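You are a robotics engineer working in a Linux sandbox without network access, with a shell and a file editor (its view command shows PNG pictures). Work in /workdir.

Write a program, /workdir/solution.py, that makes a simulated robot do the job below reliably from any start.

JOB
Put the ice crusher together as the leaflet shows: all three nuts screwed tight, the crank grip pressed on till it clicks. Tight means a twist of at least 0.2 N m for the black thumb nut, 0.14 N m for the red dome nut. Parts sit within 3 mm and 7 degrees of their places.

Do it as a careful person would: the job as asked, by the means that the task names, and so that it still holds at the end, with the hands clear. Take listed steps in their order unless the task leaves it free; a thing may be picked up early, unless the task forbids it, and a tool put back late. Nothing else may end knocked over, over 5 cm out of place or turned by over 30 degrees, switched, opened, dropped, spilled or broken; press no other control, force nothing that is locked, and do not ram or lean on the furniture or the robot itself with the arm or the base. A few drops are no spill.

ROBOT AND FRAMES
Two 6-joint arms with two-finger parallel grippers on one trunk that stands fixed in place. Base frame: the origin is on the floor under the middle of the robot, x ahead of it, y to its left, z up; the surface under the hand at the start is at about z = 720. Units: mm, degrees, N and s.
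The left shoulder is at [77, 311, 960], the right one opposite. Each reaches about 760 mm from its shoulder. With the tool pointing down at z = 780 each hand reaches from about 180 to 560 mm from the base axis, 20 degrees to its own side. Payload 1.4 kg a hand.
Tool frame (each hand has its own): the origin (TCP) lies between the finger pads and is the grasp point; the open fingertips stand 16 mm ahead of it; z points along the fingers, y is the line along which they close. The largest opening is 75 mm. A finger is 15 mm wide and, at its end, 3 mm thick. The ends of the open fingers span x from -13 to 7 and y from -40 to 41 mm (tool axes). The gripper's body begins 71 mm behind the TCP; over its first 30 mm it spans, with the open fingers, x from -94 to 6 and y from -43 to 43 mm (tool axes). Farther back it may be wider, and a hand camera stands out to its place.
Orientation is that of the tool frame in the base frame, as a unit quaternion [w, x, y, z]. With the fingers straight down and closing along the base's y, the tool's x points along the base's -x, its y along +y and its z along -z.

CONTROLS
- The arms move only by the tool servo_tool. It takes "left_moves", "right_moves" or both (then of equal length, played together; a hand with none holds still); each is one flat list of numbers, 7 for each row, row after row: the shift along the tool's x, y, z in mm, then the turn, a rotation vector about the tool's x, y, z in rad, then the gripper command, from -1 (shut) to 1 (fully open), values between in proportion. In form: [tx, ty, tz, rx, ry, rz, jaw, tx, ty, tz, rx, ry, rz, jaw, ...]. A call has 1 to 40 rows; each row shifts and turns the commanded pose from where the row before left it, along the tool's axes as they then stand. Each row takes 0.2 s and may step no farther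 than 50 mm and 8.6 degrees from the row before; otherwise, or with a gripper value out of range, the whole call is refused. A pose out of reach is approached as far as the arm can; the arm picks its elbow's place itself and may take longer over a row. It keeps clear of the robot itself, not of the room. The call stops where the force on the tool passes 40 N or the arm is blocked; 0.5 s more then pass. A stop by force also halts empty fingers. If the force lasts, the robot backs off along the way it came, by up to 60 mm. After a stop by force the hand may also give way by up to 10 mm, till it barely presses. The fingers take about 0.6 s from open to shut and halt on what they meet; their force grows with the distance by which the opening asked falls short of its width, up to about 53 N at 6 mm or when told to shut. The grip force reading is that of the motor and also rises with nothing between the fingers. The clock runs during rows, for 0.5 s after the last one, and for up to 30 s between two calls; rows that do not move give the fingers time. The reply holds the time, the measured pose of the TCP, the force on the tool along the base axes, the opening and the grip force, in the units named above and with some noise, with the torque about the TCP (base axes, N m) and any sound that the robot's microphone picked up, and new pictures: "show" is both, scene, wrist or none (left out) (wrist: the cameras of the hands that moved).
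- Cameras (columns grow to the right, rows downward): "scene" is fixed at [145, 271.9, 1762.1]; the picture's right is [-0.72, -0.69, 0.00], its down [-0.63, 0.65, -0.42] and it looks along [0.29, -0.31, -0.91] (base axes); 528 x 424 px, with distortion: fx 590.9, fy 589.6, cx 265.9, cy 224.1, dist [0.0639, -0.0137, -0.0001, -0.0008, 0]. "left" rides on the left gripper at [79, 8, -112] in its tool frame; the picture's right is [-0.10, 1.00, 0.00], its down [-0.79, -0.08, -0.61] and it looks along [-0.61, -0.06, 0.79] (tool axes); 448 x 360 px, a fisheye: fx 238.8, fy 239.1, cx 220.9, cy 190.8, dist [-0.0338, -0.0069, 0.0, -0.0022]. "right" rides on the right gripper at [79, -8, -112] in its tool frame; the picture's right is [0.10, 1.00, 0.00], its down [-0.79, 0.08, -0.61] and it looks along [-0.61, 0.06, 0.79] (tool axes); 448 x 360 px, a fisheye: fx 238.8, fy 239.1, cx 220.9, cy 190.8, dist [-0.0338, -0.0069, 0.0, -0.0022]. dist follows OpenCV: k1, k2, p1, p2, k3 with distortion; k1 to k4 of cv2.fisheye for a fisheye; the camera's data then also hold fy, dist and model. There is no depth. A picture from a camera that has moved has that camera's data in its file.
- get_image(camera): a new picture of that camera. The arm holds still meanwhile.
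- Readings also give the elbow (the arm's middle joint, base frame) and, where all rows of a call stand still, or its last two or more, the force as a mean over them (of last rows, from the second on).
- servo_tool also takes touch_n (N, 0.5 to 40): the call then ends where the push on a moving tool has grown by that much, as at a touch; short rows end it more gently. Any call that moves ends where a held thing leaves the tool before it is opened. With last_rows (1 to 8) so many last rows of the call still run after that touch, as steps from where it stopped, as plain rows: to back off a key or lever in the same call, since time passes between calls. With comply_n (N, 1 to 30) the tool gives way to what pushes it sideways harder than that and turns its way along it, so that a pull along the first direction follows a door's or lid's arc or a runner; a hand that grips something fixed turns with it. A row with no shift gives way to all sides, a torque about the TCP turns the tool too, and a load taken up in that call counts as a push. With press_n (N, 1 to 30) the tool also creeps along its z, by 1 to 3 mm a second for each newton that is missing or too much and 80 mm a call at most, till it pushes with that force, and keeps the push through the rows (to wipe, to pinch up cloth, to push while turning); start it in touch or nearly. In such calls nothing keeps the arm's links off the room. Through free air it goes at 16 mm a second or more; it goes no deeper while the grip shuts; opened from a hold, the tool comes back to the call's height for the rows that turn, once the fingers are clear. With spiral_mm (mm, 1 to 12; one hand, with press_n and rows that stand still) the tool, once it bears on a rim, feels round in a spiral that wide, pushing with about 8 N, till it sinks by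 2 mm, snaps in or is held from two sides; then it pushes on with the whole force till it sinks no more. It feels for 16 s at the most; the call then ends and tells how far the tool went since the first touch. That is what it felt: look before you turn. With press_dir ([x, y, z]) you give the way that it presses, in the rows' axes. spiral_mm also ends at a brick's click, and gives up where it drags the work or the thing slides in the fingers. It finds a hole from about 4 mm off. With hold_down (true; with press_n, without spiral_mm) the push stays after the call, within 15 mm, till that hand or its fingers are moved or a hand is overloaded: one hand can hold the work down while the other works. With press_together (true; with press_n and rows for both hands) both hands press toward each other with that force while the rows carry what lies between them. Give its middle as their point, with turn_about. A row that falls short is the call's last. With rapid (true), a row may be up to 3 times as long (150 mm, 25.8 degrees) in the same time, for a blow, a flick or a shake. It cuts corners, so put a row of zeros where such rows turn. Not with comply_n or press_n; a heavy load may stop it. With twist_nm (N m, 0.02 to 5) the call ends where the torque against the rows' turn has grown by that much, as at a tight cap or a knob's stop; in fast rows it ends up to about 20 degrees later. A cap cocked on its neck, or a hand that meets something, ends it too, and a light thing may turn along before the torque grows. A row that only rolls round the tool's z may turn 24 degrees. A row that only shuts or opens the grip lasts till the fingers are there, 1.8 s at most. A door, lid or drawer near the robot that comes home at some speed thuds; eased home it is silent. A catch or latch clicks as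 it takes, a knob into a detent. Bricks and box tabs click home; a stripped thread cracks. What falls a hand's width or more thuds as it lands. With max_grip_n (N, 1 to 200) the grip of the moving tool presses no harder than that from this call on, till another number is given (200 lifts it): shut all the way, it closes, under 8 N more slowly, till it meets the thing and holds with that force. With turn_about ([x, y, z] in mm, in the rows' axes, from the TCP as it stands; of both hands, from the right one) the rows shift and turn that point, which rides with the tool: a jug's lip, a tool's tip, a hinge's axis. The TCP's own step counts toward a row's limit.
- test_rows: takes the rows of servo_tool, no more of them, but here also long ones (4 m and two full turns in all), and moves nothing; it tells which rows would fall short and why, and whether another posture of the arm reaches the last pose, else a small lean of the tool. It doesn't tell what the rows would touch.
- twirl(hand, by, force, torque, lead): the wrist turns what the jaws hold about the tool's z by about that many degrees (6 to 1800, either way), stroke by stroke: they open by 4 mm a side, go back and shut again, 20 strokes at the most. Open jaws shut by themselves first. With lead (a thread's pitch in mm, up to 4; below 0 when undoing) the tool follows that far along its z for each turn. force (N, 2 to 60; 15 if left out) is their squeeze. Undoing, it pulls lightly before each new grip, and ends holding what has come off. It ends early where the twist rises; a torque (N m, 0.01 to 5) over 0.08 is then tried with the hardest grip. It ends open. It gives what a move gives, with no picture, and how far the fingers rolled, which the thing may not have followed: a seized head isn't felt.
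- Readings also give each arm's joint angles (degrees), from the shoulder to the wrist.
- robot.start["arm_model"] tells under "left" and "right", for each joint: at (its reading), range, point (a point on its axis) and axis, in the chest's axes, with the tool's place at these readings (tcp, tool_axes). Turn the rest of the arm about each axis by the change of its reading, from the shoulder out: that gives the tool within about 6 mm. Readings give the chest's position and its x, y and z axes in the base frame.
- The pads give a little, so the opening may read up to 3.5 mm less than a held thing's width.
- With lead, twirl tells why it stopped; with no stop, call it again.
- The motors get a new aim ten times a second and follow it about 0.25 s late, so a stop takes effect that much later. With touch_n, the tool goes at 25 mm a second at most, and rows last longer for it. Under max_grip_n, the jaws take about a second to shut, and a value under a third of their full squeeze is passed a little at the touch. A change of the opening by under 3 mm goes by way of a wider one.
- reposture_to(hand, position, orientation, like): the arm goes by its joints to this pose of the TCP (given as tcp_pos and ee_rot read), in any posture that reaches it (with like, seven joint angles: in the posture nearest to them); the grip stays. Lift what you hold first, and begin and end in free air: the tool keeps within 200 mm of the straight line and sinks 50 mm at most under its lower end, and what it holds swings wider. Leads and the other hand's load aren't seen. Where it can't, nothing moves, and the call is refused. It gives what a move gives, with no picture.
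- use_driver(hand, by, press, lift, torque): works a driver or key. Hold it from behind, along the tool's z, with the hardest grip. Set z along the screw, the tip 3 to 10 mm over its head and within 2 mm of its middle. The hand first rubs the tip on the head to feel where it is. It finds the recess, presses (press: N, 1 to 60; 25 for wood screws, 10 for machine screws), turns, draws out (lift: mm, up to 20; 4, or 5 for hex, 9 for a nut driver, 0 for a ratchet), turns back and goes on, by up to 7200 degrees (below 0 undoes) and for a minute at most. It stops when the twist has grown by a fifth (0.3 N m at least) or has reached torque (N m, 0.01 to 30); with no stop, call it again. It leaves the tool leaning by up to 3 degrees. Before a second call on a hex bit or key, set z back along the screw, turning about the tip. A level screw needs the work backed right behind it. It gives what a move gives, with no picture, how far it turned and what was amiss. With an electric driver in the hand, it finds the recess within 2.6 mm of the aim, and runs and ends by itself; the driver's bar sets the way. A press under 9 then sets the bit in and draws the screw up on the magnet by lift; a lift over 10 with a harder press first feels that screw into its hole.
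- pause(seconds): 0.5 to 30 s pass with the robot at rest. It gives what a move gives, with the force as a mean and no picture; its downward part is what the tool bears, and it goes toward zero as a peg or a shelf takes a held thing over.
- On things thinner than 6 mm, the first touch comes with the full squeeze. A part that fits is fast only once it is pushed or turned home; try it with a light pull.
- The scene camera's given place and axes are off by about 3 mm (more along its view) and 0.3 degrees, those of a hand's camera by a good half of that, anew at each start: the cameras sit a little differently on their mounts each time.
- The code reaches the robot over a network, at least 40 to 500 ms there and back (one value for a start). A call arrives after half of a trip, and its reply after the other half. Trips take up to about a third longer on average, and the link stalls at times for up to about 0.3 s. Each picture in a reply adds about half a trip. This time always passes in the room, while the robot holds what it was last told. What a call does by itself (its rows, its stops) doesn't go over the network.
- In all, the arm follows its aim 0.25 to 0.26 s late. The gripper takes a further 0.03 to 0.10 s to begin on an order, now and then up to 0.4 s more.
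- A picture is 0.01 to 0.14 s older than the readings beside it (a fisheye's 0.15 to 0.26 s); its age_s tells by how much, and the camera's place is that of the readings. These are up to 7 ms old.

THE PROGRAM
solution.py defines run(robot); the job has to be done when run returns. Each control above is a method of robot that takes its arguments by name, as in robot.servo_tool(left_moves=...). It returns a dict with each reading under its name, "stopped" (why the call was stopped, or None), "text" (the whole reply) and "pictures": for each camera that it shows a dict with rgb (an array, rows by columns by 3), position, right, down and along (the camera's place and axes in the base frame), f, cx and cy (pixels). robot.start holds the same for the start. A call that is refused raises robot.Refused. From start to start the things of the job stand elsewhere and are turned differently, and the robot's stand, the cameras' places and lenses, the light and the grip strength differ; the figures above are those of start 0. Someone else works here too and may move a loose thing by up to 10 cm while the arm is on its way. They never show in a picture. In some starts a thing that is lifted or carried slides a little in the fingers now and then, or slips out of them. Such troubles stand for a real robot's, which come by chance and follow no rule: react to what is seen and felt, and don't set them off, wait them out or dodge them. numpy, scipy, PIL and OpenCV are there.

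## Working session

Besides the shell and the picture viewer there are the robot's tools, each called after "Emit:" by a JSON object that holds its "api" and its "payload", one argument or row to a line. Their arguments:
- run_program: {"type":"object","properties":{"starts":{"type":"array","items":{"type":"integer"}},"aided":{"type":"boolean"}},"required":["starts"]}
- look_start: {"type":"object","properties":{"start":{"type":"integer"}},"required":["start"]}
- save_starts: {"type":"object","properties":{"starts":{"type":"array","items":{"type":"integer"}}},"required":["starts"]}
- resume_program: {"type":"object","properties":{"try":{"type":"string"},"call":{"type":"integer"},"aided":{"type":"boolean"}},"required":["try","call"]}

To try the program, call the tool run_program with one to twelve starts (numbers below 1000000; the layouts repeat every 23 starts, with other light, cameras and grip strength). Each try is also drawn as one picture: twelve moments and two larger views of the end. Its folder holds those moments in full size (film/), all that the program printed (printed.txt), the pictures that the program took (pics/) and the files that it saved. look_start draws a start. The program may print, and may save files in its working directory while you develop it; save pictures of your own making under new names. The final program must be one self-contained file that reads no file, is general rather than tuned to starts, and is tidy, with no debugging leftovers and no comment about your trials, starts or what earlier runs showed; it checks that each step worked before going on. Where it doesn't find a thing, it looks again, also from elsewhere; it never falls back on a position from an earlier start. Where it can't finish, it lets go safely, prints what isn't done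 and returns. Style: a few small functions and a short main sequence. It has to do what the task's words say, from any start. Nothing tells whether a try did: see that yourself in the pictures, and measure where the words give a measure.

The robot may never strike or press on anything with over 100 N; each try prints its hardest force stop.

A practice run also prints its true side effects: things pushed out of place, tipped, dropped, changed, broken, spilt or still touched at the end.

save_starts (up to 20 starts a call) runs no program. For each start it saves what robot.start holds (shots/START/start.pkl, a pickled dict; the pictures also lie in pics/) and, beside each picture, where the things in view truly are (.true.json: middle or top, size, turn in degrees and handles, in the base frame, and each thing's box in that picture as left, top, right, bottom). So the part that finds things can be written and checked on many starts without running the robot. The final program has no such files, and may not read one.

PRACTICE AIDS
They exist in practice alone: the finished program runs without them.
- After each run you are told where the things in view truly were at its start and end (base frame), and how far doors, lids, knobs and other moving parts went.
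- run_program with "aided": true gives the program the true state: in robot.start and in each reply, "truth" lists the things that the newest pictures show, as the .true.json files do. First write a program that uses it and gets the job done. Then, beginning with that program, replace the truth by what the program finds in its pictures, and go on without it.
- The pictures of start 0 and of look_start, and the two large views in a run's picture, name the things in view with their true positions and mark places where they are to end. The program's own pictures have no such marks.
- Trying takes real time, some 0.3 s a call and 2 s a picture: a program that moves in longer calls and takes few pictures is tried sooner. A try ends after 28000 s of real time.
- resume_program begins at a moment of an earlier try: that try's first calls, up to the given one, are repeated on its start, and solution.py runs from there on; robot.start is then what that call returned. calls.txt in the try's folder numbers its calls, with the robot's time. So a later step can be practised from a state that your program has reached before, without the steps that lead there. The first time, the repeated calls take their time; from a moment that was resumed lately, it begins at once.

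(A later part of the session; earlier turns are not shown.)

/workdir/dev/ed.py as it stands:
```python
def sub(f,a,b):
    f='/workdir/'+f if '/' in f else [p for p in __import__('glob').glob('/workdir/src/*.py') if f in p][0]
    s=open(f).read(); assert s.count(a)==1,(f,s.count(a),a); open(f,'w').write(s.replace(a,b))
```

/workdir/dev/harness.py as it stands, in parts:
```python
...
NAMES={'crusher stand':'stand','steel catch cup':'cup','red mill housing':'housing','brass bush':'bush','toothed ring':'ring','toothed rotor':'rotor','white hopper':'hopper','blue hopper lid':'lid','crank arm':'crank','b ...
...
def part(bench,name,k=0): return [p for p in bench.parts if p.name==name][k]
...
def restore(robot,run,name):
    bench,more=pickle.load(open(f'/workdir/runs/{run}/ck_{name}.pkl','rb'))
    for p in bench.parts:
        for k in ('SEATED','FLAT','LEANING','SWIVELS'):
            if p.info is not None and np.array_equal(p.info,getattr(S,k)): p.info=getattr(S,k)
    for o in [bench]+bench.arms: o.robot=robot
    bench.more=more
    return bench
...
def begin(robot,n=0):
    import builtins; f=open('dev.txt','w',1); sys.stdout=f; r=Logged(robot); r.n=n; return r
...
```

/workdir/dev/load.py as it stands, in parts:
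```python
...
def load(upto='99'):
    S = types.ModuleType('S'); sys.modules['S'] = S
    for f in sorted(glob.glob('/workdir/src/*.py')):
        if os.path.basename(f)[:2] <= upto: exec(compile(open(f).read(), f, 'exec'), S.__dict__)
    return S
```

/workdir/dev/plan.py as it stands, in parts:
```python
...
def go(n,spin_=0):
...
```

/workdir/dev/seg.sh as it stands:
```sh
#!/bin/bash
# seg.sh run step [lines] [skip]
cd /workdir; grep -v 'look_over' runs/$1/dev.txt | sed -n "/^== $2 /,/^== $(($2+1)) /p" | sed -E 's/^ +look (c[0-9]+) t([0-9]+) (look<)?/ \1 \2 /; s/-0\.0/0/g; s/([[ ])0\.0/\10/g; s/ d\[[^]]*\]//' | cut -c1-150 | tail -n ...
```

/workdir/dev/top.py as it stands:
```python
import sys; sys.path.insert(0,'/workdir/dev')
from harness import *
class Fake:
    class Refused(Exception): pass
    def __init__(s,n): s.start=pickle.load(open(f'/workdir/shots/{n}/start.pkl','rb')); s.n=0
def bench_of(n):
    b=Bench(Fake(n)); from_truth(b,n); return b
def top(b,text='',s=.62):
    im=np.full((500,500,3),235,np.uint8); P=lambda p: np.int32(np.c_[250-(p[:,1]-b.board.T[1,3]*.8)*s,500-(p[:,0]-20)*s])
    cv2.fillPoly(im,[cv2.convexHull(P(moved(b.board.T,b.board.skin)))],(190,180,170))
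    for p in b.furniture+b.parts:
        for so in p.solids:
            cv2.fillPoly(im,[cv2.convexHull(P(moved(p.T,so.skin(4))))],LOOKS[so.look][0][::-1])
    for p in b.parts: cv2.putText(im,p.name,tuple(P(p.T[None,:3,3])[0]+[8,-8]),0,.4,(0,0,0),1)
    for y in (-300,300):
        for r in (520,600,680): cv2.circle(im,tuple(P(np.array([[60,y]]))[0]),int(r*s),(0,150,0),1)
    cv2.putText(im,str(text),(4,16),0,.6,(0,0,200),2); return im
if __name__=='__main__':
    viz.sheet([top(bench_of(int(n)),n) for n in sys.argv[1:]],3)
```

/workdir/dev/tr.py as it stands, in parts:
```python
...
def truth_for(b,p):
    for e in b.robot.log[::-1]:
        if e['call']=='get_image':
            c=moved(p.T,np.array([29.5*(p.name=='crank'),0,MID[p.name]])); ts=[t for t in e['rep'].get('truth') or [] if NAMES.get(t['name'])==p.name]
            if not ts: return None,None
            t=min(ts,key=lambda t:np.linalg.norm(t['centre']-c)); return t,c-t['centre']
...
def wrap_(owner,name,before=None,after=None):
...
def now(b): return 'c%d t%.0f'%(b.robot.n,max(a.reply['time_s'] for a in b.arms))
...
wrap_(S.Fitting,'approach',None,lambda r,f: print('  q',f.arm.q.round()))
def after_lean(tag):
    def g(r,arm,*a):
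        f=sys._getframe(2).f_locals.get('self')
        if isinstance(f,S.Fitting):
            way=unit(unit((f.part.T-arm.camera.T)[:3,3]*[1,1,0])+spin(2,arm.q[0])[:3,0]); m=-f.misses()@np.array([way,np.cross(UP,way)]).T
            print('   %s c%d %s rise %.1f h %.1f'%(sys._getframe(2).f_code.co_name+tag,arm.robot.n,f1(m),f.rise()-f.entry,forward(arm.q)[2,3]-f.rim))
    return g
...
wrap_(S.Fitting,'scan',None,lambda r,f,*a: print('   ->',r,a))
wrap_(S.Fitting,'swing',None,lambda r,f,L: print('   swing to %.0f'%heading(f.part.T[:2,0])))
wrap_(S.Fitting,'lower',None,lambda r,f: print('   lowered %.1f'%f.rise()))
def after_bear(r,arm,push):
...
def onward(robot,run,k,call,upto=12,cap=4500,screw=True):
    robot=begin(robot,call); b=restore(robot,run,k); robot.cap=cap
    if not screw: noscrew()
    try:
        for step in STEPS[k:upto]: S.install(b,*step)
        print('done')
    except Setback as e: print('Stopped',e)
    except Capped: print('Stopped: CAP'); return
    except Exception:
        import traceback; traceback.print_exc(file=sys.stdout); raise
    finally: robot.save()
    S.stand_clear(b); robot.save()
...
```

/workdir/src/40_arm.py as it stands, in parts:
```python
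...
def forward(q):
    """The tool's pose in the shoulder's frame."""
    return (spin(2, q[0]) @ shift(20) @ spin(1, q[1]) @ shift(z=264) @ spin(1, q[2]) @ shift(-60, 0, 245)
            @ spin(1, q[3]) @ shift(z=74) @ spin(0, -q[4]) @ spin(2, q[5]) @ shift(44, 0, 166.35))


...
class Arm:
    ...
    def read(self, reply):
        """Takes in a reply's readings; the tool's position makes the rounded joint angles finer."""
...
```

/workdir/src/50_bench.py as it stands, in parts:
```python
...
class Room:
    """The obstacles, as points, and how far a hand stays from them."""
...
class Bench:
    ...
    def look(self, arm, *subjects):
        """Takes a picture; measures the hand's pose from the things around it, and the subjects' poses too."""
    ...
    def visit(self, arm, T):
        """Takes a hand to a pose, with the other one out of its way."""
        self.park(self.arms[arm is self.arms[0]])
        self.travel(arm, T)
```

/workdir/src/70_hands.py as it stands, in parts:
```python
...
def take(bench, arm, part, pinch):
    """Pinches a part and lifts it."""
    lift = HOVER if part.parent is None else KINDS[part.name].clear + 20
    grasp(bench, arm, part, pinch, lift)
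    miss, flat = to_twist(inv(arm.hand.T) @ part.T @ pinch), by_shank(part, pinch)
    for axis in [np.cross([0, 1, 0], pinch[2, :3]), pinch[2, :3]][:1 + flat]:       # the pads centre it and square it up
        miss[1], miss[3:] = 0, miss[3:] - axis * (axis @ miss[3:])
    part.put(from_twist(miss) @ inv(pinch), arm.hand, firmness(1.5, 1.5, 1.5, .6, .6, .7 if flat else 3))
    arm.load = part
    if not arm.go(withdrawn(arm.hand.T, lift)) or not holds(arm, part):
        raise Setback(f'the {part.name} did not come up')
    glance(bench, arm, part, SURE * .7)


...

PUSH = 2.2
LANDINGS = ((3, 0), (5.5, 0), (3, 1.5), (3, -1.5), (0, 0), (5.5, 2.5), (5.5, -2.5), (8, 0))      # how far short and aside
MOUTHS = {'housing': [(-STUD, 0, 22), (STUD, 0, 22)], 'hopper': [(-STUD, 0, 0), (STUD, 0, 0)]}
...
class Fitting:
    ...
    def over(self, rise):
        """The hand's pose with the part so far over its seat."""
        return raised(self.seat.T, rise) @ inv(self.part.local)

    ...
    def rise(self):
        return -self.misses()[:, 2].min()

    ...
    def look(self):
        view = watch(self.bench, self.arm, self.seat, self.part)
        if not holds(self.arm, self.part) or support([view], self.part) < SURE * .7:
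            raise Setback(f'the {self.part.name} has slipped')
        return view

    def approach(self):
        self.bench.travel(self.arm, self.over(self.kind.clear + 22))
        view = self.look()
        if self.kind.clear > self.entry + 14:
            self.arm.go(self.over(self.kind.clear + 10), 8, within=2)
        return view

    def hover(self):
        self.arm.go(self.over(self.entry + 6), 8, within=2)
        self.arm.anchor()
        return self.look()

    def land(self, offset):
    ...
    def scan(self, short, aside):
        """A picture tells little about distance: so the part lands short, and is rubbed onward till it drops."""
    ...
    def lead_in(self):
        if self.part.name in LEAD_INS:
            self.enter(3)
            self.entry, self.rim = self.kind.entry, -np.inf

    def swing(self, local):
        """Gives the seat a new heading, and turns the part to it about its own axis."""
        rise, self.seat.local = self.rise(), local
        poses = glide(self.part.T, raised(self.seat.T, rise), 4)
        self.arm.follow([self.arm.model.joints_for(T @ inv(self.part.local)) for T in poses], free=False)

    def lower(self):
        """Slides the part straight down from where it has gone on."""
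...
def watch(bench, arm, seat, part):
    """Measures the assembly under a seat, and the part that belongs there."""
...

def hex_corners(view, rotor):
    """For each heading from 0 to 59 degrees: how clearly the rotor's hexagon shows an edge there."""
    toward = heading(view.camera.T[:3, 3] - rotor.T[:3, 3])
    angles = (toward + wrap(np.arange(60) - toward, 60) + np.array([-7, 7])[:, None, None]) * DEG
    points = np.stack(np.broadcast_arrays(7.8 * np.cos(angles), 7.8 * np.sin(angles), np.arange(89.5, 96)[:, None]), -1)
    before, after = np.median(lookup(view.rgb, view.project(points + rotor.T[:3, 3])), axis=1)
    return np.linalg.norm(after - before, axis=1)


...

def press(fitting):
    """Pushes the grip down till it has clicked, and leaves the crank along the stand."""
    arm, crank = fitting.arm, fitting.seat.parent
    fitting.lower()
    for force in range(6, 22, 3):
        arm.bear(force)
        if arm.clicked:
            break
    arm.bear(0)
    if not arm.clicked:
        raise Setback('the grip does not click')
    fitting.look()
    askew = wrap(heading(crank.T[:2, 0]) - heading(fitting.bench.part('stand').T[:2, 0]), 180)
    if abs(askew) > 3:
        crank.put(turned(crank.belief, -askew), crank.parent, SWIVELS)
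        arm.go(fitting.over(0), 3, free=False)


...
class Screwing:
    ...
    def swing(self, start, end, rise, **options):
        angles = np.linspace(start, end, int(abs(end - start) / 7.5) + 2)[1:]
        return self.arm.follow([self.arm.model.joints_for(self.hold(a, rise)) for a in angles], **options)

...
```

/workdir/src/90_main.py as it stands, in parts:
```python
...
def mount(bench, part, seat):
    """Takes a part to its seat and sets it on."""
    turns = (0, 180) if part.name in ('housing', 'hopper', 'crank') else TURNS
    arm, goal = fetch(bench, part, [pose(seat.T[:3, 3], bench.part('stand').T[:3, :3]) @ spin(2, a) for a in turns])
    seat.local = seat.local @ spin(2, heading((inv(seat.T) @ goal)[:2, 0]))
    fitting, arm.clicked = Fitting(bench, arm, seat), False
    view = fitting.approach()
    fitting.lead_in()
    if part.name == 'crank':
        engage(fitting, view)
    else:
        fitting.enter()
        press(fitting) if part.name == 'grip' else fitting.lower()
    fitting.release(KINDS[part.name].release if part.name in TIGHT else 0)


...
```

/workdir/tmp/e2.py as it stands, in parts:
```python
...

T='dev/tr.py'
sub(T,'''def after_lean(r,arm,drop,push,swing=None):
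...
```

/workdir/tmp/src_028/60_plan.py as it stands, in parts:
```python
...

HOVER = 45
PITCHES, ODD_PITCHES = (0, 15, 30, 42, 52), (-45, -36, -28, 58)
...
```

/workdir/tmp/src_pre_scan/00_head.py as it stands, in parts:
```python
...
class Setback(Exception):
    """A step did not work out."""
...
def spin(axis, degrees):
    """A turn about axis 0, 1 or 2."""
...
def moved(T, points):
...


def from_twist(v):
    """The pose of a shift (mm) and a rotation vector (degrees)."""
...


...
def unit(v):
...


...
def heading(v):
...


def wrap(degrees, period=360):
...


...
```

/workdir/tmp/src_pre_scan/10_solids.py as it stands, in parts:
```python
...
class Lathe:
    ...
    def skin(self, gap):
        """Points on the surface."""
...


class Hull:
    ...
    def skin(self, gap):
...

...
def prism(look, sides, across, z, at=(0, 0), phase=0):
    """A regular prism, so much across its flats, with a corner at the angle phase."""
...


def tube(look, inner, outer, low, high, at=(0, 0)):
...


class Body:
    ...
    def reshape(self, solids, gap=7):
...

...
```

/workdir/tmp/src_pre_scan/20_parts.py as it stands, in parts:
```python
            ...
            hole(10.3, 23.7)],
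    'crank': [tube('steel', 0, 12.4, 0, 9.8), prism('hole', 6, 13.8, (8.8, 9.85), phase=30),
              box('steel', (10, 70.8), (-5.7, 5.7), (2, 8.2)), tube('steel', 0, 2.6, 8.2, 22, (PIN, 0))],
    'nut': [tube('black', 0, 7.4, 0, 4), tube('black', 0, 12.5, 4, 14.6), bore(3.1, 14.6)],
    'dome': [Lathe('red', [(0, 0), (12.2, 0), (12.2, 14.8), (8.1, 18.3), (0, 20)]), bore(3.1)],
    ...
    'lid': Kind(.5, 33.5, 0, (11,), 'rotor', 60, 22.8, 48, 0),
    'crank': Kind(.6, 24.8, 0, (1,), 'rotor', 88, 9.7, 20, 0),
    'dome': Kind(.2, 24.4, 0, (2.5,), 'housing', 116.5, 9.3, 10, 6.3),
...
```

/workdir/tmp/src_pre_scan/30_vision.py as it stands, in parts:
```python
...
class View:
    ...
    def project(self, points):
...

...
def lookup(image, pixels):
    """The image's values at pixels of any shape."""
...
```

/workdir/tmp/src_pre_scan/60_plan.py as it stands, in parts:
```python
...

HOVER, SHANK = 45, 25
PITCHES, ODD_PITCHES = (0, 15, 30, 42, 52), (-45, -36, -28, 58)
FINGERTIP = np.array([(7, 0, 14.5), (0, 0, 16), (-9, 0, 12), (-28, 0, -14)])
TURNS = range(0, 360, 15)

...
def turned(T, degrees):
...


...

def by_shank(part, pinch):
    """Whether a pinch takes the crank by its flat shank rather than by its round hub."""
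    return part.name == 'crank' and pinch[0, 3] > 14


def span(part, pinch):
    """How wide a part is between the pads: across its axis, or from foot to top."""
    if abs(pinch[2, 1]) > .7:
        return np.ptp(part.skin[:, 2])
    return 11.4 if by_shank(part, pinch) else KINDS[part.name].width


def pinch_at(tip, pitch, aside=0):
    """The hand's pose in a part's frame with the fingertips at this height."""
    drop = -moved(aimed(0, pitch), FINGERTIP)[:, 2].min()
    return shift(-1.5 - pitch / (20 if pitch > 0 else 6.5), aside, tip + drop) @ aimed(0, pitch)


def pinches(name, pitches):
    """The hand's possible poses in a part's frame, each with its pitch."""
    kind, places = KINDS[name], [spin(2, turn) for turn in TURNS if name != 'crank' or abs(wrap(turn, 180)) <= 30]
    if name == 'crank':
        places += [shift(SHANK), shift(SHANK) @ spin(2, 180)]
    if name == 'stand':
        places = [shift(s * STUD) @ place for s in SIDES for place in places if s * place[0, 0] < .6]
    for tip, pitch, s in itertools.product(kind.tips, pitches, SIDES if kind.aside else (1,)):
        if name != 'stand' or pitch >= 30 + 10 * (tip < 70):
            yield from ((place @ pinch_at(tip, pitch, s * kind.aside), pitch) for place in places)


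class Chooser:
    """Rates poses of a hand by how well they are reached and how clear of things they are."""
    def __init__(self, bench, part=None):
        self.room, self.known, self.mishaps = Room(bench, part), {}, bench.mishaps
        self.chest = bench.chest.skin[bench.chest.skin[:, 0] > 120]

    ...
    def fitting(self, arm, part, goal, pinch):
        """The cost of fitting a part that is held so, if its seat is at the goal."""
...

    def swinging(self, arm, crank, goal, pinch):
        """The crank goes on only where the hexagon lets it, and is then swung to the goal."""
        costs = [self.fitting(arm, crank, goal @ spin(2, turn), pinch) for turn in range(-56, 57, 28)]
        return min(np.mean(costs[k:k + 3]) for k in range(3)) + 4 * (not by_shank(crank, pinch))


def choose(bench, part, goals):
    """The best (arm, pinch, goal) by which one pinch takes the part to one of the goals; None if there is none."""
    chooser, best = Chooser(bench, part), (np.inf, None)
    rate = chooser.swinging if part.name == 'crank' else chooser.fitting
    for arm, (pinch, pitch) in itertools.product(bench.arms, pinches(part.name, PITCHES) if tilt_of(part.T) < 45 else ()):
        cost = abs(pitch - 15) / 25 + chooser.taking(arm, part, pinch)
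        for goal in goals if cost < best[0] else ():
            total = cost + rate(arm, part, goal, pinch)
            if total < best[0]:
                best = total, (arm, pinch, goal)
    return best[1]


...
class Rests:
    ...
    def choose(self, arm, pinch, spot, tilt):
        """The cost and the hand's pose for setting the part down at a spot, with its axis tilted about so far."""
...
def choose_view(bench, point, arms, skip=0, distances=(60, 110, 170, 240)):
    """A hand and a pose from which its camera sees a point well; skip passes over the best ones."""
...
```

```bash
cd /workdir; cp -r src tmp/src_029; cat tmp/e2.py | head -12; cat dev/plan_crank.py; grep -n "out of reach\|reach" runs/029_start9/dev.txt runs/029_start10/dev.txt | head -8 | cut -c1-250; dev/seg.sh 029_start9 9 30; cat solution.py
```

```text
import sys,glob; sys.path.insert(0,'/workdir/dev')
from ed import sub
def cut(f,a,b,new):
    f=[p for p in glob.glob('/workdir/src/*.py') if f in p][0]; s=open(f).read(); assert s.count(a)==1,(a,s.count(a)); i=s.index(a); j=s.index(b,i); open(f,'w').write(s[:i]+new+s[j:])

cut('40_','    def nudge(self','    def anchor(self','''    def slopes(self, points):
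        """How points of the hand move with each joint (mm a degree)."""
        own, here = moved(inv(self.hand.T), points), self.model.pose_at(self.q)
        return np.stack([moved(self.model.pose_at(self.q + d) - here, own) for d in .1 * np.eye(6)], -1) / .1

    def nudge(self, points, by):
        """Shifts points of the hand sideways by the wrist alone, which spares them the jerks of the big joints."""
import sys; sys.path.insert(0,'/workdir/dev')
from plan import *
for n in map(int,sys.argv[1:]):
    b=bench_of(n); st=b.part('stand')
    if not handy(b,st.T,548): st.put(choose_berth(b,st)[0],None,FLAT)
    for p,(name,x) in list(zip(b.parts[1:],STEPS))[:9]: p.put(shift(x,0,KINDS[name].seat),b.part(KINDS[name].base),SEATED)
    p=b.part('crank'); seat=b.part('rotor').T@shift(z=88); goals=[seat,seat@spin(2,180)]; print(n,end=' '); ch=Chooser(b,p)
    for want in (True,False):
        o=[(ch.taking(a,p,G)+abs(pi-15)/25,min(ch.swinging(a,p,g,G) for g in goals)-4*(not want),pi,a.side[0]) for a in b.arms for G,pi in pinches('crank',PITCHES) if by_shank(p,G)==want]
        t=min(o,key=lambda x:x[0]+x[1]); print('shank' if want else 'hub','take %.1f fit %.1f p%d %s'%t,'| any take %.1f any fit %.1f'%(min(x[0] for x in o),min(x[1] for x in o)),end='   ')
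    print()
runs/029_start9/dev.txt:185:  ! follow c393 right hand out of reach, approached as far as the arm can: row 6 (row 6: joint 4 at its end (1 is at the shoul
runs/029_start9/dev.txt:187:  ! follow c394 right hand out of reach, approached as far as the arm can: row 1 (row 1: joint 4 at its end (1 is at the shoul
runs/029_start9/dev.txt:198:  ! follow c411 right hand out of reach, approached as far as the arm can: row 1 (row 1: joint 4 at its end (1 is at the shoul
runs/029_start9/dev.txt:200:  ! follow c414 right hand out of reach, approached as far as the arm can: row 4 (row 4: joint 4 at its end (1 is at the shoul
runs/029_start9/dev.txt:202:  ! follow c415 right hand out of reach, approached as far as the arm can: row 1 (row 1: joint 4 at its end (1 is at the shoul
runs/029_start9/dev.txt:213:  ! follow c432 right hand out of reach, approached as far as the arm can: row 2 (row 2: joint 4 at its end (1 is at the shoul
runs/029_start9/dev.txt:215:  ! follow c435 right hand out of reach, approached as far as the arm can: row 2 (row 2: joint 4 at its end (1 is at the shoul
runs/029_start9/dev.txt:217:  ! follow c436 right hand out of reach, approached as far as the arm can: row 1 (row 1: joint 4 at its end (1 is at the shoul
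== 9 crank c366 t838 cpu 114
 take crank c366 t838 right pitch 30 at [320.1 48.4 729.0] q [ 49.  35. 120.  -4.  16. -25.]
 c371 855 glance r crank sup 0.57 err[1.4 -0.7 0] tilt 0/0 yaw -1
 c374 859 glance r crank sup 0.49 err[2.8 0.9 0] tilt 0/0 yaw 0
 c378 866 glance r crank sup 0.28 err[1.9 -0.1 -0.8] tilt 1/1 yaw -0
  width 12.5
 c381 874 approach r crank sup 0.21 err[0.7 -2.8 -0.7] tilt 0/0 yaw -0 st 0.42[0.5 -1.2]
  q [ 24.  41.  46.  76.  29. -59.]
 c384 878 hover r crank sup 0.22 err[-0.3 -2.1 -0.1] tilt 1/0 yaw -0 st 0.40[0.3 -0.8]
   land c385 [-0.6 -0.2] rise -4.3 h inf
   sunk c386 [-0.4 0.2] rise -11.2 h inf
   -> True (0, 0)
 c392 891 hover r crank sup 0.22 err[1.1 -10.2 6.2] tilt 1/3 yaw -0 st 0.41[0.2 -0.7]
  ! follow c393 right hand out of reach, approached as far as the arm can: row 6 (row 6: joint 4 at its end (1 is at the shoul
   swing to -74
  ! follow c394 right hand out of reach, approached as far as the arm can: row 1 (row 1: joint 4 at its end (1 is at the shoul
 c396 897 hover r crank sup 0.33 err[3.9 -11.1 5.1] tilt 1/2 yaw -0 st 0.45[-0.1 -1.1]
   land c402 [-6.2 -1.7] rise 2.5 h inf
   scan c403 [-5.5 -2.0] rise 3.0 h 0.2
   scan c404 [-5.3 -2.2] rise 3.0 h 0.2
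   scan c405 [-3.8 -3.5] rise 3.0 h 0
   scan c406 [-3.5 -3.8] rise 2.9 h -0.1
   scan c407 [-2.8 -4.0] rise 2.7 h -0.2
   scan c408 [-2.0 -4.3] rise 3.0 h -0.1
   scan c409 [-1.9 -4.3] rise 2.8 h -0.4
   -> False (3, 0)
  ! follow c411 right hand out of reach, approached as far as the arm can: row 1 (row 1: joint 4 at its end (1 is at the shoul
 c413 941 hover r crank sup 0.34 err[3.9 -11.4 4.3] tilt 6/3 yaw 1 st 0.47[0 -0.5]
  ! follow c414 right hand out of reach, approached as far as the arm can: row 4 (row 4: joint 4 at its end (1 is at the shoul
   swing to -71
import sys; sys.path.insert(0,'/workdir/dev')
from tr import *
def run(robot): whole(robot,1300,False)
```

```bash
cd /workdir; cat >> dev/ed.py <<'E'
def cut(f,a,b,new):
    f=[p for p in __import__('glob').glob('/workdir/src/*.py') if f in p][0]; s=open(f).read(); assert s.count(a)==1,(a,s.count(a)); i=s.index(a); j=s.index(b,i); open(f,'w').write(s[:i]+new+s[j:])
E
cat > tmp/e3.py <<'E'
import sys; sys.path.insert(0,'/workdir/dev')
from ed import *
cut('20_',"    'crank': [tube","    'nut': [tube","""    'crank': [tube('steel', 0, 12.4, 0, 9.8), prism('hole', 6, 13.2, (8.8, 9.85), phase=30),
              box('steel', (10, 70.8), (-6.5, 6.5), (0, 9)), tube('steel', 0, 2.6, 9, 21, (PIN, 0))],
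""")
sub('20_',"Kind(.6, 24.8, 0, (1,)","Kind(.6, 22.5, 0, (1,)")
sub('60_',"HOVER, SHANK = 45, 25","HOVER = 45")
cut('60_','def by_shank','def pinch_at','''def span(part, pinch):
    """How wide a part is between the pads: across its axis, or from foot to top."""
    return np.ptp(part.skin[:, 2]) if abs(pinch[2, 1]) > .7 else KINDS[part.name].width


''')
cut('60_',"    kind, places = KINDS[name], [spin","    if name == 'stand':","""    kind, places = KINDS[name], [spin(2, turn) for turn in (HUB_FLATS if name == 'crank' else TURNS)]
""")
sub('60_',"TURNS = range(0, 360, 15)","TURNS, HUB_FLATS = range(0, 360, 15), (-30, 30, 150, 210)")
sub('60_',"self.room, self.known, self.mishaps = Room(bench, part), {}, bench.mishaps","self.room, self.known, self.mishaps, self.rotor = Room(bench, part), {}, bench.mishaps, bench.part('rotor')")
cut('60_','    def swinging','def choose(bench','''    def meshing(self, arm, crank, goal, pinch, trial):
        """The cost of the handier of the two turns from the goal that fit the rotor's hexagon, and that turn."""
        turn = (heading(self.rotor.T[:2, 0]) + trial - heading(goal[:2, 0])) % 60
        return min((self.fitting(arm, crank, goal @ spin(2, a), pinch) + abs(a) / 40, a) for a in (turn, turn - 60))

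    def swinging(self, arm, crank, goal, pinch):
        """The crank goes on only where the hexagon lets it, and is then swung to the goal."""
        costs = [self.meshing(arm, crank, goal, pinch, trial)[0] for trial in (-12, 12)]
        return (sum(costs) + self.fitting(arm, crank, goal, pinch)) / 3


''')
sub('70_',"@ part.T @ pinch), by_shank(part, pinch)","@ part.T @ pinch), part.name == 'crank'")
sub('70_',"        if self.part.name in LEAD_INS:\n","        if self.entry > self.kind.entry:\n")
sub('70_','''        """Gives the seat a new heading, and turns the part to it about its own axis."""
        rise, self.seat.local = self.rise(), local
''','''        """Turns the seat, and the part with it about its own foot."""
        rise, self.seat.local, self.rim = self.rise(), local, -np.inf
''')
sub('70_','''        view = self.look()
        if self.kind.clear > self.entry + 14:
            self.arm.go(self.over(self.kind.clear + 10), 8, within=2)
        return view
''','''        self.look()
        if self.kind.clear > self.entry + 14:
            self.arm.go(self.over(self.kind.clear + 10), 8, within=2)
''')
sub('70_',"        return self.look()\n","        self.look()\n")
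sub('70_',"            raise Setback(f'the {self.part.name} has slipped')\n        return view\n","            raise Setback(f'the {self.part.name} has slipped')\n")
cut('70_','def hex_corners','def press','''def hexagon_fit(view, centre):
    """For each heading from 0 to 59 degrees: how well the near rim of the rotor's hexagon shows with a flat that way."""
    angles = heading(view.camera.T[:3, 3] - centre) + np.arange(-75, 76, 5)
    radii = 6 / np.cos(wrap(angles - np.arange(60)[:, None], 60) * DEG)
    rim = centre + np.stack([radii * np.cos(angles * DEG), radii * np.sin(angles * DEG), 0 * radii], -1)
    down = unit((view.project(rim - UP) - view.project(rim)).mean((0, 1)))
    slips = np.mgrid[-1.5:1.6:.5, -1:1.1:.5].reshape(2, -1).T @ [down, down[::-1] * [1, -1]]
    pixels, light = view.project(rim) + slips[:, None, None], np.log(view.rgb.mean(2) + 10)
    return (lookup(light, pixels - .7 * down) - lookup(light, pixels + .7 * down)).mean(2).max(0)


def read_hexagon(bench, seat):
    """Finds out from two sides how the rotor is turned."""
    rotor, fits = seat.parent, 0
    for skip in range(2):
        arm, T = choose_view(bench, moved(rotor.T, 98 * UP), bench.arms, skip, (35, 55, 80))
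        bench.visit(arm, T)
        fits = fits + hexagon_fit(watch(bench, arm, seat, bench.part('lid')), moved(rotor.T, 98 * UP))
    rotor.put(rotor.belief @ spin(2, fits.argmax() - heading(rotor.T[:2, 0])), rotor.parent, SEATED)


def engage(fitting):
    """Sets the crank on the rotor's hexagon, with its near side hanging a little to catch, and turns it along the stand."""
    seat, crank, chooser = fitting.seat, fitting.part, Chooser(fitting.bench, fitting.part)
    straight, goal, cant = seat.local, seat.T, from_twist(np.r_[0, 0, 0, -CANT * crank.local[1, :3]])
    for trial, landing in zip((0, 0, 7, -7, 0, 14, -14, 21, -21, 28), itertools.cycle(LANDINGS[:4])):
        cost, turn = chooser.meshing(fitting.arm, crank, goal, inv(crank.local), trial)
        if cost < np.inf:
            fitting.swing(straight @ spin(2, turn) @ cant)
            fitting.lead_in()
            fitting.hover()
            if fitting.scan(*landing):
                fitting.swing(straight @ spin(2, turn))
                fitting.lower()
                return fitting.swing(straight)
    raise Setback('the crank does not go on')


''')
sub('70_',"PUSH = 2.2\n","PUSH, CANT = 2.2, 4\n")
sub('90_',"""    turns = (0, 180) if part.name in ('housing', 'hopper', 'crank') else TURNS
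""","""    turns = (0, 180) if part.name in ('housing', 'hopper', 'crank') else TURNS
    if part.name == 'crank':
        read_hexagon(bench, seat)
""")
sub('90_',"""    view = fitting.approach()
    fitting.lead_in()
    if part.name == 'crank':
        engage(fitting, view)
    else:
""","""    fitting.approach()
    if part.name == 'crank':
        engage(fitting)
    else:
        fitting.lead_in()
""")
E
python3 tmp/e3.py; cat > tmp/a.py <<'E'
import pickle
L=pickle.load(open('runs/029_start12/log.pkl','rb'))
for e in L[385:400]:
    t=[(x['centre'],x['yaw'],x['tilt']) for x in e['rep'].get('truth') or [] if x['name']=='crank arm']
    print(e['n'],e['call'],t)
E
python3 tmp/a.py; cat dev/plan.py | head -30
```

```text
386 reposture_to [([479.0, -10.0, 953.0], 90.0, 4)]
387 get_image [([479.0, -10.0, 953.0], 90.0, 4)]
388 servo_tool [([479.0, -9.0, 953.0], 91.0, 3)]
389 servo_tool [([479.0, -9.0, 953.0], 91.0, 3)]
390 servo_tool [([479.0, -9.0, 953.0], 91.0, 3)]
391 servo_tool [([479.0, -9.0, 945.0], 91.0, 3)]
392 servo_tool [([479.0, -9.0, 945.0], 91.0, 3)]
393 servo_tool [([480.0, -10.0, 944.0], 90.0, 5)]
394 servo_tool [([478.0, -9.0, 945.0], 90.0, 4)]
395 servo_tool [([478.0, -9.0, 947.0], 90.0, 4)]
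396 servo_tool [([480.0, -10.0, 948.0], 90.0, 5)]
397 reposture_to [([480.0, -10.0, 948.0], 90.0, 5)]
398 get_image [([480.0, -10.0, 948.0], 90.0, 5)]
399 servo_tool [([463.0, -13.0, 947.0], 130.0, 4)]
400 servo_tool [([463.0, -13.0, 945.0], 130.0, 4)]
"""offline run of the planner over layouts"""
import sys; sys.path.insert(0,'/workdir/dev')
from top import *
def f1(v): return '['+' '.join('%.0f'%x for x in np.ravel(v))+']'
def fake_take(b,arm,p,G):
    print(' %s:%s%.0f J3 %.0f'%(p.name+'S'*by_shank(p,G),arm.side[0],180-tilt_of(G),arm.model.joints_for(p.T@G)[2]),end=''); p.put(inv(G),arm.hand,IN_HAND); arm.load=p
def fake_down(b,arm,T):
    p=arm.load; arm.hand.put(T); b.lay(p,settled(p,p.T)); arm.load=None; print(' DOWN',f1(p.T[:3,3]),'tilt %.0f'%tilt_of(p.T),end='')
def fake_drag(b,st,berth):
    pl=choose(b,st,[berth]); print(' DRAG',f1(berth[:2,3]),'%.0f'%heading(berth[:2,0]),pl and (pl[0].side,round(180-tilt_of(pl[1])),pl[0].model.joints_for(st.T@pl[1]).round(),pl[0].model.joints_for(berth@pl[1]).round())); st.put(berth,None,FLAT)
S.take,S.set_down,S.drag=fake_take,fake_down,fake_drag
def go(n,spin_=0):
    b=bench_of(n); t0=time.process_time(); print('==',n,end='')
    for p in b.parts:
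        if p.name not in WINGED: p.put(pose(p.T[:3,3],b.board.T[:3,:3]),None,FLAT)
    for t in truth_of(n):
        if t['tilt']>45:
            p=min(b.parts,key=lambda p:np.linalg.norm(p.T[:2,3]-t['centre'][:2])); b.lay(p,shift(*t['centre'])@spin(2,spin_ or {4:177,14:-66}.get(n,0))@spin(1,t['tilt'])@shift(z=-7.5))
    for name,x in STEPS:
        seat=Body('seat',local=shift(x,0,KINDS[name].seat),parent=b.part(KINDS[name].base))
        p=min((p for p in b.parts if p.name==name and p.parent is None),key=lambda p:np.linalg.norm(p.T-seat.T))
        try:
            if name=='cup': S.prepare(b)
            turns=(0,180) if name in('housing','hopper','crank') else TURNS
            arm,goal=S.fetch(b,p,[pose(seat.T[:3,3],b.part('stand').T[:3,:3])@spin(2,a) for a in turns])
            print('/%.0f'%arm.model.joints_for(raised(goal,KINDS[name].entry)@inv(p.local))[2],end=''); arm.load=None
            seat.local=seat.local@spin(2,heading((inv(seat.T)@goal)[:2,0]))
        except Setback as e: print(' !!',e,end='')
        p.put(seat.local,seat.parent,SEATED)
        if name in TIGHT:
```

```bash
cd /workdir; cat > tmp/e.py <<'E'
import sys; sys.path.insert(0,'/workdir/dev')
from ed import *
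sub('dev/tr.py',"f.rise()-f.entry,forward(arm.q)[2,3]-f.rim))","f.rise()-f.entry,forward(arm.q)[2,3]-f.rim)+true_crank(arm,f))")
sub('dev/tr.py',"def after_lean(tag):","""def true_crank(arm,f):
    T={NAMES.get(t['name']):t for t in arm.reply.get('truth') or []}
    if f.part.name!='crank' or 'crank' not in T or 'rotor' not in T: return ''
    c,r=T['crank'],T['rotor']; return ' T z%d tilt %d ph %d rot %d'%(c['centre'][2],c['tilt'],wrap(c['yaw']-r['yaw'],60),r['yaw'])
def after_hex(r,b,seat):
    t,e=truth_for(b,seat.parent); print('  hexagon',now(b),t and 'err %.0f'%wrap(heading(seat.parent.T[:2,0])-t['yaw'],60))
wrap_(S,'read_hexagon',None,after_hex)
def after_lean(tag):""")
sub('dev/tr.py',"print('   swing to %.0f'%heading(f.part.T[:2,0]))","print('   swing to %.0f'%heading(f.part.T[:2,0])+true_crank(f.arm,f))")
sub('dev/tr.py',"print('   lowered %.1f'%f.rise())","print('   lowered %.1f'%f.rise()+true_crank(f.arm,f))")
sub('dev/tr.py',"    robot=begin(robot,call); b=restore(robot,run,k); robot.cap=cap\n","""    robot=begin(robot,call); b=restore(robot,run,k); robot.cap=cap
    for p in b.parts: p.reshape(SHAPES[p.name],4)
""")
sub('dev/plan.py',"p.name+'S'*by_shank(p,G)","p.name")
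E
python3 tmp/e.py; cat > solution.py <<'E'
import sys; sys.path.insert(0,'/workdir/dev')
from tr import *
import os
k=os.getcwd().split('start')[-1]
def run(robot):
    call,t={'12':(368,726),'2':(333,661),'7':(311,576),'13':(341,646),'9':(366,838),'16':(316,665)}[k]
    onward(robot,'029_start'+k,9,call,12,t+520,False)
E
```

```text
(no output)
```

Emit:
{"api": "resume_program", "payload": {
  "try": "029_start12",
  "call": 368,
  "aided": true
}}

```text
start 12: the program ran to its end; ended at 1248 s after 276 calls; force stops 0; side effects: mill lid is still touched; mill grip is still touched; picture: runs/030_start12/film.png
truly, at the start (base frame, mm): crusher stand middle [482.0, -36.0, 803.0], turned -90.0 degrees; steel catch cup middle [427.0, 132.0, 763.0], turned -92.0 degrees; red mill housing middle [467.0, 209.0, 792.0], turned 0.0 degrees; brass bush middle [246.0, -191.0, 726.0], turned -43.0 degrees; toothed ring middle [303.0, 174.0, 748.0], turned 20.0 degrees; toothed rotor middle [606.0, 20.0, 769.0], turned -176.0 degrees; white hopper middle [467.0, -281.0, 754.0], turned 0.0 degrees; blue hopper lid middle [363.0, -110.0, 741.0], turned 10.0 degrees; crank arm middle [339.0, 16.0, 740.0], turned 165.0 degrees; black thumb nut middle [320.0, -201.0, 736.0], turned -135.0 degrees; black thumb nut middle [617.0, -105.0, 728.0], turned -19.0 degrees; red dome nut middle [243.0, -37.0, 730.0], turned -144.0 degrees; black crank grip middle [276.0, -127.0, 746.0], turned 153.0 degrees; teal t-shirt middle [490.0, 428.0, 734.0]; folded teal t-shirt middle [402.0, -535.0, 749.0], turned 1.0 degrees; folded teal t-shirt middle [397.0, -517.0, 729.0], turned -1.0 degrees
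truly, at the end (base frame, mm): crusher stand middle [483.0, -36.0, 803.0], turned -90.0 degrees; steel catch cup middle [482.0, -36.0, 779.0], turned -122.0 degrees; red mill housing middle [482.0, -37.0, 882.0], turned -90.0 degrees; toothed rotor middle [482.0, -37.0, 886.0], turned 131.0 degrees; white hopper middle [482.0, -37.0, 878.0], turned 90.0 degrees; blue hopper lid middle [483.0, -36.0, 909.0], turned 8.0 degrees; crank arm middle [492.0, -7.0, 930.0], turned 70.0 degrees; black thumb nut middle [482.0, -114.0, 878.0], turned -136.0 degrees; black thumb nut middle [483.0, 42.0, 878.0], turned -35.0 degrees; red dome nut middle [668.0, 15.0, 733.0], turned -115.0 degrees; black crank grip middle [462.0, 14.0, 910.0], turned 160.0 degrees; crusher parts board middle [422.0, -36.0, 724.0], turned -90.0 degrees; teal t-shirt middle [490.0, 428.0, 734.0]; leaflet middle [775.0, -130.0, 853.0], turned -89.0 degrees
```

```bash
cd /workdir; d=$(ls -t runs | head -1); echo $d; sed -E 's/^ +look (c[0-9]+) t([0-9]+) (look<)?/ \1 \2 /; s/-0\.0/0/g; s/([[ ])0\.0/\10/g; s/ d\[[^]]*\]//' runs/$d/dev.txt | cut -c1-150 | head -120
```

```text
030_start12
== 9 crank c368 t726 cpu 1
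 c371 728 read_hexagon<g r lid sup 0.47 err[2.7 1.7 -0.3] tilt 0/0 st 0.51[1.9 1.3]
 c376 741 read_hexagon<g l lid sup 0.40 err[2.8 0.5 -0.2] tilt 0/0 st 0.49[1.6 1.4]
  hexagon c376 t741 err 1
 take crank c376 t741 left pitch 42 at [368.7 8.1 729.0] q [-53.  42. 109.  12.  38. -63.]
 c379 748 glance l crank sup 0.72 err[1.9 -0.4 0] tilt 0/0 yaw 1
 c381 751 glance l crank sup 0.52 err[3.1 0.2 0] tilt 0/0 yaw 1
 c388 760 glance l crank sup 0.32 err[1.6 -0.8 0.1] tilt 0/0 yaw 1
  width 21.1
 c391 768 approach l crank sup 0.17 err[3.0 2.2 0.8] tilt 1/1 yaw 1 st 0.41[1.4 0.7]
  q [-35.  35.  64.  42. -16.  18.]
   swing to 110 T z973 tilt 4 ph 0 rot 169
 c396 775 hover l crank sup 0.31 err[2.1 0 0.1] tilt 4/4 yaw 1 st 0.41[0.9 0.1]
   land c402 [1.7 0.9] rise -6.1 h inf T z948 tilt 3 ph 0 rot 169
   sunk c403 [1.8 1.1] rise -10.8 h inf T z945 tilt 3 ph 0 rot 169
   -> True (0, 0)
 c409 798 hover l crank sup 0.23 err[2.5 0.4 -0.6] tilt 3/4 yaw 1 st 0.41[1.4 1.0]
   land c412 [-3.5 -0.4] rise -1.7 h inf T z945 tilt 3 ph 1 rot 169
   scan c413 [-3.0 0.2] rise -2.1 h -0.4 T z944 tilt 3 ph 1 rot 169
   scan c414 [-1.5 0.2] rise -2.1 h -0.5 T z944 tilt 3 ph 1 rot 169
   scan c415 [-1.1 0.8] rise -10.5 h -8.8 T z936 tilt 2 ph 1 rot 169
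   sunk c416 [-1.0 1.3] rise -11.1 h -9.4 T z935 tilt 2 ph 1 rot 169
   -> True (3, 0)
   swing to 111 T z938 tilt 1 ph 1 rot 169
   lowered -0.7 T z937 tilt 1 ph 1 rot 169
   swing to 92 T z939 tilt 2 ph -5 rot 156
 c422 826 check_seat<release l crank sup 0.40 err[1.7 0.6 0.1] tilt 5/7 yaw -0 st 0.47[1.0 0.7]
== 10 dome c422 t826 cpu 12
 take dome c422 t826 left pitch 42 at [244.1 -38.5 720.0] q [-52.  35. 128. -11. -32.  45.]
 c425 834 glance l dome sup 0.83 err[0.9 -0.4 0] tilt 0/0
 c428 838 glance l dome sup 0.67 err[1.2 0.3 0] tilt 0/0
 c434 846 glance l dome sup 0.41 err[1.3 0.8 0.9] tilt 0/0
  width 23.4
 c437 852 approach l dome sup 0.48 err[1.8 1.1 0] tilt 1/1 st 0.42[0.7 0.8]
  q [-37.  34.  67.  39.  -5.   5.]
 c442 858 hover l dome sup 0.54 err[1.4 0.9 0.1] tilt 1/0 st 0.40[0.7 1.0]
   land c444 [-0.8 1.5] rise -3.8 h inf
   sunk c445 [-0.8 1.8] rise -4.1 h inf
   -> True (3, 0)
   lowered 6.7
 c449 870 check_seat<release l dome sup 0.34 err[2.5 2.3 4.2] tilt 0/1 st 0.38[1.2 1.1]
 c452 874 check_seat<release l dome sup 0.50 err[2.2 0.3 -0.9] tilt 0/1 st 0.47[0.8 0.2]
  (no screwing) right pitch 42 90 -25
== 11 grip c452 t874 cpu 20
 take grip c452 t874 left pitch 42 at [278.3 -128.7 729.2] q [-63.  40. 115. -16.   2.  -3.]
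 c455 883 glance l grip sup 0.77 err[4.5 -3.4 0.5] tilt 0/0
 c458 888 glance l grip sup 0.76 err[5.0 -4.3 0.1] tilt 0/1
 c464 895 glance l grip sup 0.52 err[4.8 -4.8 0.5] tilt 1/1
  width 21.0
 c467 901 approach l grip sup 0.59 err[1.9 1.2 0.5] tilt 4/5 st 0.45[2.3 0.7]
  q [-33.  20.  86.  30.  -1.  -5.]
 c473 909 hover l grip sup 0.57 err[1.9 1.1 0.9] tilt 3/4 st 0.42[2.0 0.6]
   land c475 [-4.3 0] rise -3.7 h inf
   sunk c476 [-4.1 1.3] rise -6.8 h inf
   -> True (3, 0)
   lower c478 [4.3 2.7] rise -7.9 h inf
   lower c480 [5.9 2.0] rise -8.8 h inf
   lower c482 [7.6 3.4] rise -9.1 h inf
   lower c484 [9.7 3.9] rise -9.0 h inf
   lowered 2.3
   bear 6 [-9.9 1.2 0.4] F [-3.2, 2.0, 5.9]
   bear 9 [-9.9 1.2 3.2] F [-3.3, 2.3, 9.0]
   bear 12 [-9.3 0.3 6.3] F [-1.0, 0.1, 12.7]
   bear 15 [-10.2 -0.6 9.4] F [-2.6, 1.6, 14.8]
  ! bear c489 stopped in row 6 (left hand): the arm was blocked; the commanded pose is now the measured one
   bear 18 [-17.5 1.5 7.0] F [0.2, 0.4, 2.5]
  ! bear c490 stopped in row 6 (left hand): the arm was blocked; the commanded pose is now the measured one
   bear 21 [-18.3 2.1 13.1] F [0.8, 0.3, 2.5]
   bear 0 [-21.4 3.4 10.3] F [-0.5, 0.9, 2.2]
Setback: the grip does not click.
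 set_down grip c493 t952 [342.4 -28.9 760.6] pitch 42
 c496 958 set_down l grip sup 0.52 err[6.8 -5.0 0.2] tilt 0/0
 c501 966 glance l grip sup 0.81 err[4.4 -2.0 0] tilt 0/0
 c505 972 glance l stand sup 0.43 err[3.6 -0.4 -0.4] tilt 0/0
 c510 985 glance r grip sup 0.75 err[2.7 -1.7 0] tilt 0/0
 take grip c510 t985 left pitch 30 at [345.7 -30.7 729.0] q [-50.  37. 113.   2.   2.  -4.]
 c515 1001 glance l grip sup 0.78 err[4.9 -1.3 0] tilt 0/0
 c517 1004 glance l grip sup 0.75 err[5.4 -1.9 0] tilt 0/0
 c522 1012 glance l grip sup 0.69 err[5.3 -1.6 -0.3] tilt 0/0
  width 20.7
 c525 1020 approach l grip sup 0.67 err[3.5 0.9 -1.5] tilt 2/2 st 0.37[1.7 0.8]
  q [-34.  34.  59.  57.   1.  -5.]
 c531 1028 hover l grip sup 0.48 err[3.1 0.6 -0.7] tilt 2/2 st 0.36[1.9 0.7]
   land c533 [-3.4 0.3] rise -7.0 h inf
   sunk c534 [-4.3 0.2] rise -20.5 h inf
   -> True (3, 0)
   lowered -3.3
   bear 6 [14.0 -7.9 30.3] F [-0.1, -0.6, 1.4]
   bear 9 [33.6 -19.5 64.0] F [0.7, 0, 1.7]
   bear 12 [54.0 -31.5 102.4] F [-1.4, 1.1, 1.3]
   bear 15 [52.1 -33.1 109.2] F [-1.9, 1.5, 13.4]
   bear 18 [52.8 -34.6 111.6] F [-2.8, 2.4, 17.8]
  ! bear c541 heard: thud
   bear 21 [53.2 -37.3 115.0] F [-3.8, 2.1, 20.9]
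   bear 0 [51.2 -35.8 111.0] F [1.0, -1.1, 3.1]
Setback: the grip does not click.
 set_down grip c544 t1052 [342.6 -31.0 761.5] pitch 30
 c547 1059 set_down l grip sup 0.49 err[6.5 -4.3 -2.0] tilt 1/1
 c552 1066 glance l grip sup 0.81 err[2.5 -1.5 -0.3] tilt 0/0
 c556 1072 glance l stand sup 0.43 err[2.9 -0.1 -0.5] tilt 0/0
 c561 1084 glance r grip sup 0.75 err[1.7 -2.1 0] tilt 0/0
 take grip c561 t1084 right pitch 42 at [340.7 -34.1 729.0] q [ 43.  28. 137. -25.   1.  -2.]
 c564 1092 glance r grip sup 0.79 err[4.3 -1.3 0] tilt 0/0
 c566 1095 glance r grip sup 0.67 err[4.5 -1.0 0] tilt 0/0
 c570 1101 glance r grip sup 0.59 err[4.7 -1.5 0.6] tilt 1/1
  width 21.2
 c573 1110 approach r grip sup 0.64 err[3.1 1.8 0] tilt 2/2 st 0.29[1.8 0.5]
  q [38. 32. 64. 43. -7.  5.]
 c576 1113 hover r grip sup 0.66 err[2.5 2.0 0.7] tilt 2/2 st 0.35[2.5 1.4]
   land c582 [-4.4 -0.8] rise -9.2 h inf
   sunk c583 [-6.1 -0.6] rise -25.8 h inf
   -> True (3, 0)
   lowered -5.6
   bear 6 [12.6 11.6 27.9] F [-2.4, -2.8, 3.0]
   bear 9 [13.6 12.1 29.6] F [-4.4, -3.9, 8.7]
   bear 12 [14.5 12.0 30.0] F [-0.8, -0.9, 14.4]
   bear 15 [14.8 13.9 31.5] F [-4.7, -2.3, 15.1]
   bear 18 [15.3 14.6 32.2] F [-1.4, 0.5, 20.0]
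   bear 21 [17.0 15.6 34.7] F [-1.7, -2.1, 21.7]
   bear 0 [13.0 10.1 27.5] F [1.6, 0.5, 2.7]
```

```bash
cd /workdir; grep -h -A3 "bear" runs/028_start*/dev.txt | grep -E "bear|heard" | cut -c1-100 | head -20; dev/seg.sh 029_start11 0 42; cat dev/ovm.py | head -30
```

```text
   bear 6 [0.4 -0.7 -0.6] F [-2.2, 2.0, 5.3]
   bear 0 [-0.2 -0.4 -1.6] F [-1.2, 1.4, -0.8]
   bear 6 [1.2 0.2 1.8] F [-4.3, 2.8, 4.0]
   bear 0 [0.4 1.1 -0.4] F [0.2, -0.4, 1.4]
   bear 6 [2.0 -0.6 -0.9] F [-1.8, 1.9, 5.8]
   bear 0 [1.3 -0.4 -2.3] F [-0.4, 1.1, 0.7]
   bear 6 [2.8 1.0 0.4] F [-2.6, -1.2, 5.9]
   bear 0 [2.0 1.2 -1.1] F [-2.4, -2.1, -1.3]
== 0 cup c46 t122 cpu 42
 take rotor c46 t122 left pitch 30 at [489.4 22.9 729.0] q [-33.  45.  90.  14.  -0.  -1.]
 c49 134 glance l rotor sup 0.57 err[-1.5 -0.7 0] tilt 0/0
 c51 137 glance l rotor sup 0.48 err[-0.6 -1.3 0] tilt 0/0
 c56 144 glance l rotor sup 0.39 err[-0.3 -1.4 0.1] tilt 0/1
  width 18.6
 set_down rotor c56 t144 [394.6 41.6 787.1] pitch 30
 c59 149 set_down l rotor sup 0.40 err[-1.3 0.1 1.2] tilt 1/1
 c64 157 glance l rotor sup 0.63 err[-2.0 0.7 0.5] tilt 0/0
 drag c64 t157 [580.0 12.7] -91 to [487.9 12.9] -111
 c67 167 glance l stand sup 0.60 err[-1.0 -3.4 -0.5] tilt 0/0
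 c72 173 glance l stand sup 0.59 err[-1.0 -3.6 -0.5] tilt 0/0
 c80 189 glance l stand sup 0.11 err[-36.8 -4.1 -0.5] tilt 0/0
Setback: the stand is not where it should be.
 c87 199 glance l stand sup 0.10 err[-37.7 -2.1 -0.5] tilt 0/0
 search stand c87 t199
 detect stand True c100 t228 [556.5 21.0 729.0] tilt 0 best 0.63
 c103 233 glance l cup sup 0.90 err[-0.8 0 0] tilt 0/0
 take cup c103 t233 left pitch 42 at [496.2 174.0 729.0] q [-16.  30. 122. -15.  -1.   1.]
 c106 241 glance l cup sup 0.79 err[-0.9 -0.2 0] tilt 0/0
 c108 244 glance l cup sup 0.48 err[-0.5 -0.4 0] tilt 0/0
 c112 250 glance l cup sup 0.46 err[-0.9 0 1.1] tilt 1/1
  width 56.8
 set_down cup c112 t250 [415.4 -61.7 792.5] pitch 42
 c115 256 set_down l cup sup 0.52 err[-2.3 -1.1 -0.2] tilt 0/1
 c120 263 glance l cup sup 0.88 err[-3.1 -0.4 0.2] tilt 0/0
 drag c120 t263 [556.5 21.0] -75 to [518.5 62.6] -91
 c125 280 glance r stand sup 0.51 err[-2.3 -0.2 -0.5] tilt 0/0
 c130 287 glance r stand sup 0.52 err[-2.3 -0.1 -0.5] tilt 0/0
 c137 299 glance r stand sup 0.52 err[-2.2 -1.5 -0.5] tilt 0/0
 drag c137 t299 [538.7 10.5] -88 to [518.8 87.6] -91
 c141 317 glance r stand sup 0.50 err[-2.0 -1.7 -0.5] tilt 0/0
 c146 324 glance r stand sup 0.52 err[-2.1 -1.7 -0.5] tilt 0/0
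 c154 338 glance r stand sup 0.54 err[-2.1 -2.0 -0.5] tilt 0/0
 drag c154 t338 [539.8 18.0] -87 to [518.8 87.6] -91
 c157 351 glance r stand sup 0.52 err[-2.2 -2.2 -0.5] tilt 0/0
 c161 356 glance r stand sup 0.54 err[-2.1 -2.2 -0.5] tilt 0/0
 c168 370 glance r stand sup 0.52 err[-1.8 -2.2 -0.5] tilt 0/0
 take cup c168 t370 left pitch 30 at [419.1 -66.6 729.0] q [-45.  45.  88.  16.  -1.   0.]
 c173 396 glance l cup sup 0.87 err[-3.1 -0.5 0] tilt 0/0
 c175 399 glance l cup sup 0.74 err[-3.0 -0.3 0] tilt 0/0
 c179 405 glance l cup sup 0.50 err[-2.8 -0.6 0.9] tilt 0/0
"""ovm.py run:n,n run:n .. half= raw= cols="""
import sys; sys.path.insert(0,'/workdir/dev')
from ovl import *
kw=dict(half=70,raw=0,cols=4); kw.update({a.split('=')[0]:int(a.split('=')[1]) for a in sys.argv[1:] if '=' in a}); ims=[]
for a in sys.argv[1:]:
    if ':' not in a: continue
    run,ns=a.split(':'); L={e['state']['n']:e for e in looks(run)}
    for n in map(int,ns.split(',')):
        v,parts,hand=rebuild(L[n]); k=L[n]['state']['sub']
        c=v.project(moved(parts[k].T,parts[k].middle)) if k is not None and kw['half']<200 else v.centre
        for d in ([0,1] if kw['raw']==1 else [0] if kw['raw']==2 else [1]): ims.append(tile(v,c,kw['half'],1560//kw['cols'],d,'%s %d %s'%(run.split('_start')[1],n,L[n]['state']['who'])))
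sheet(ims,kw['cols'])
```

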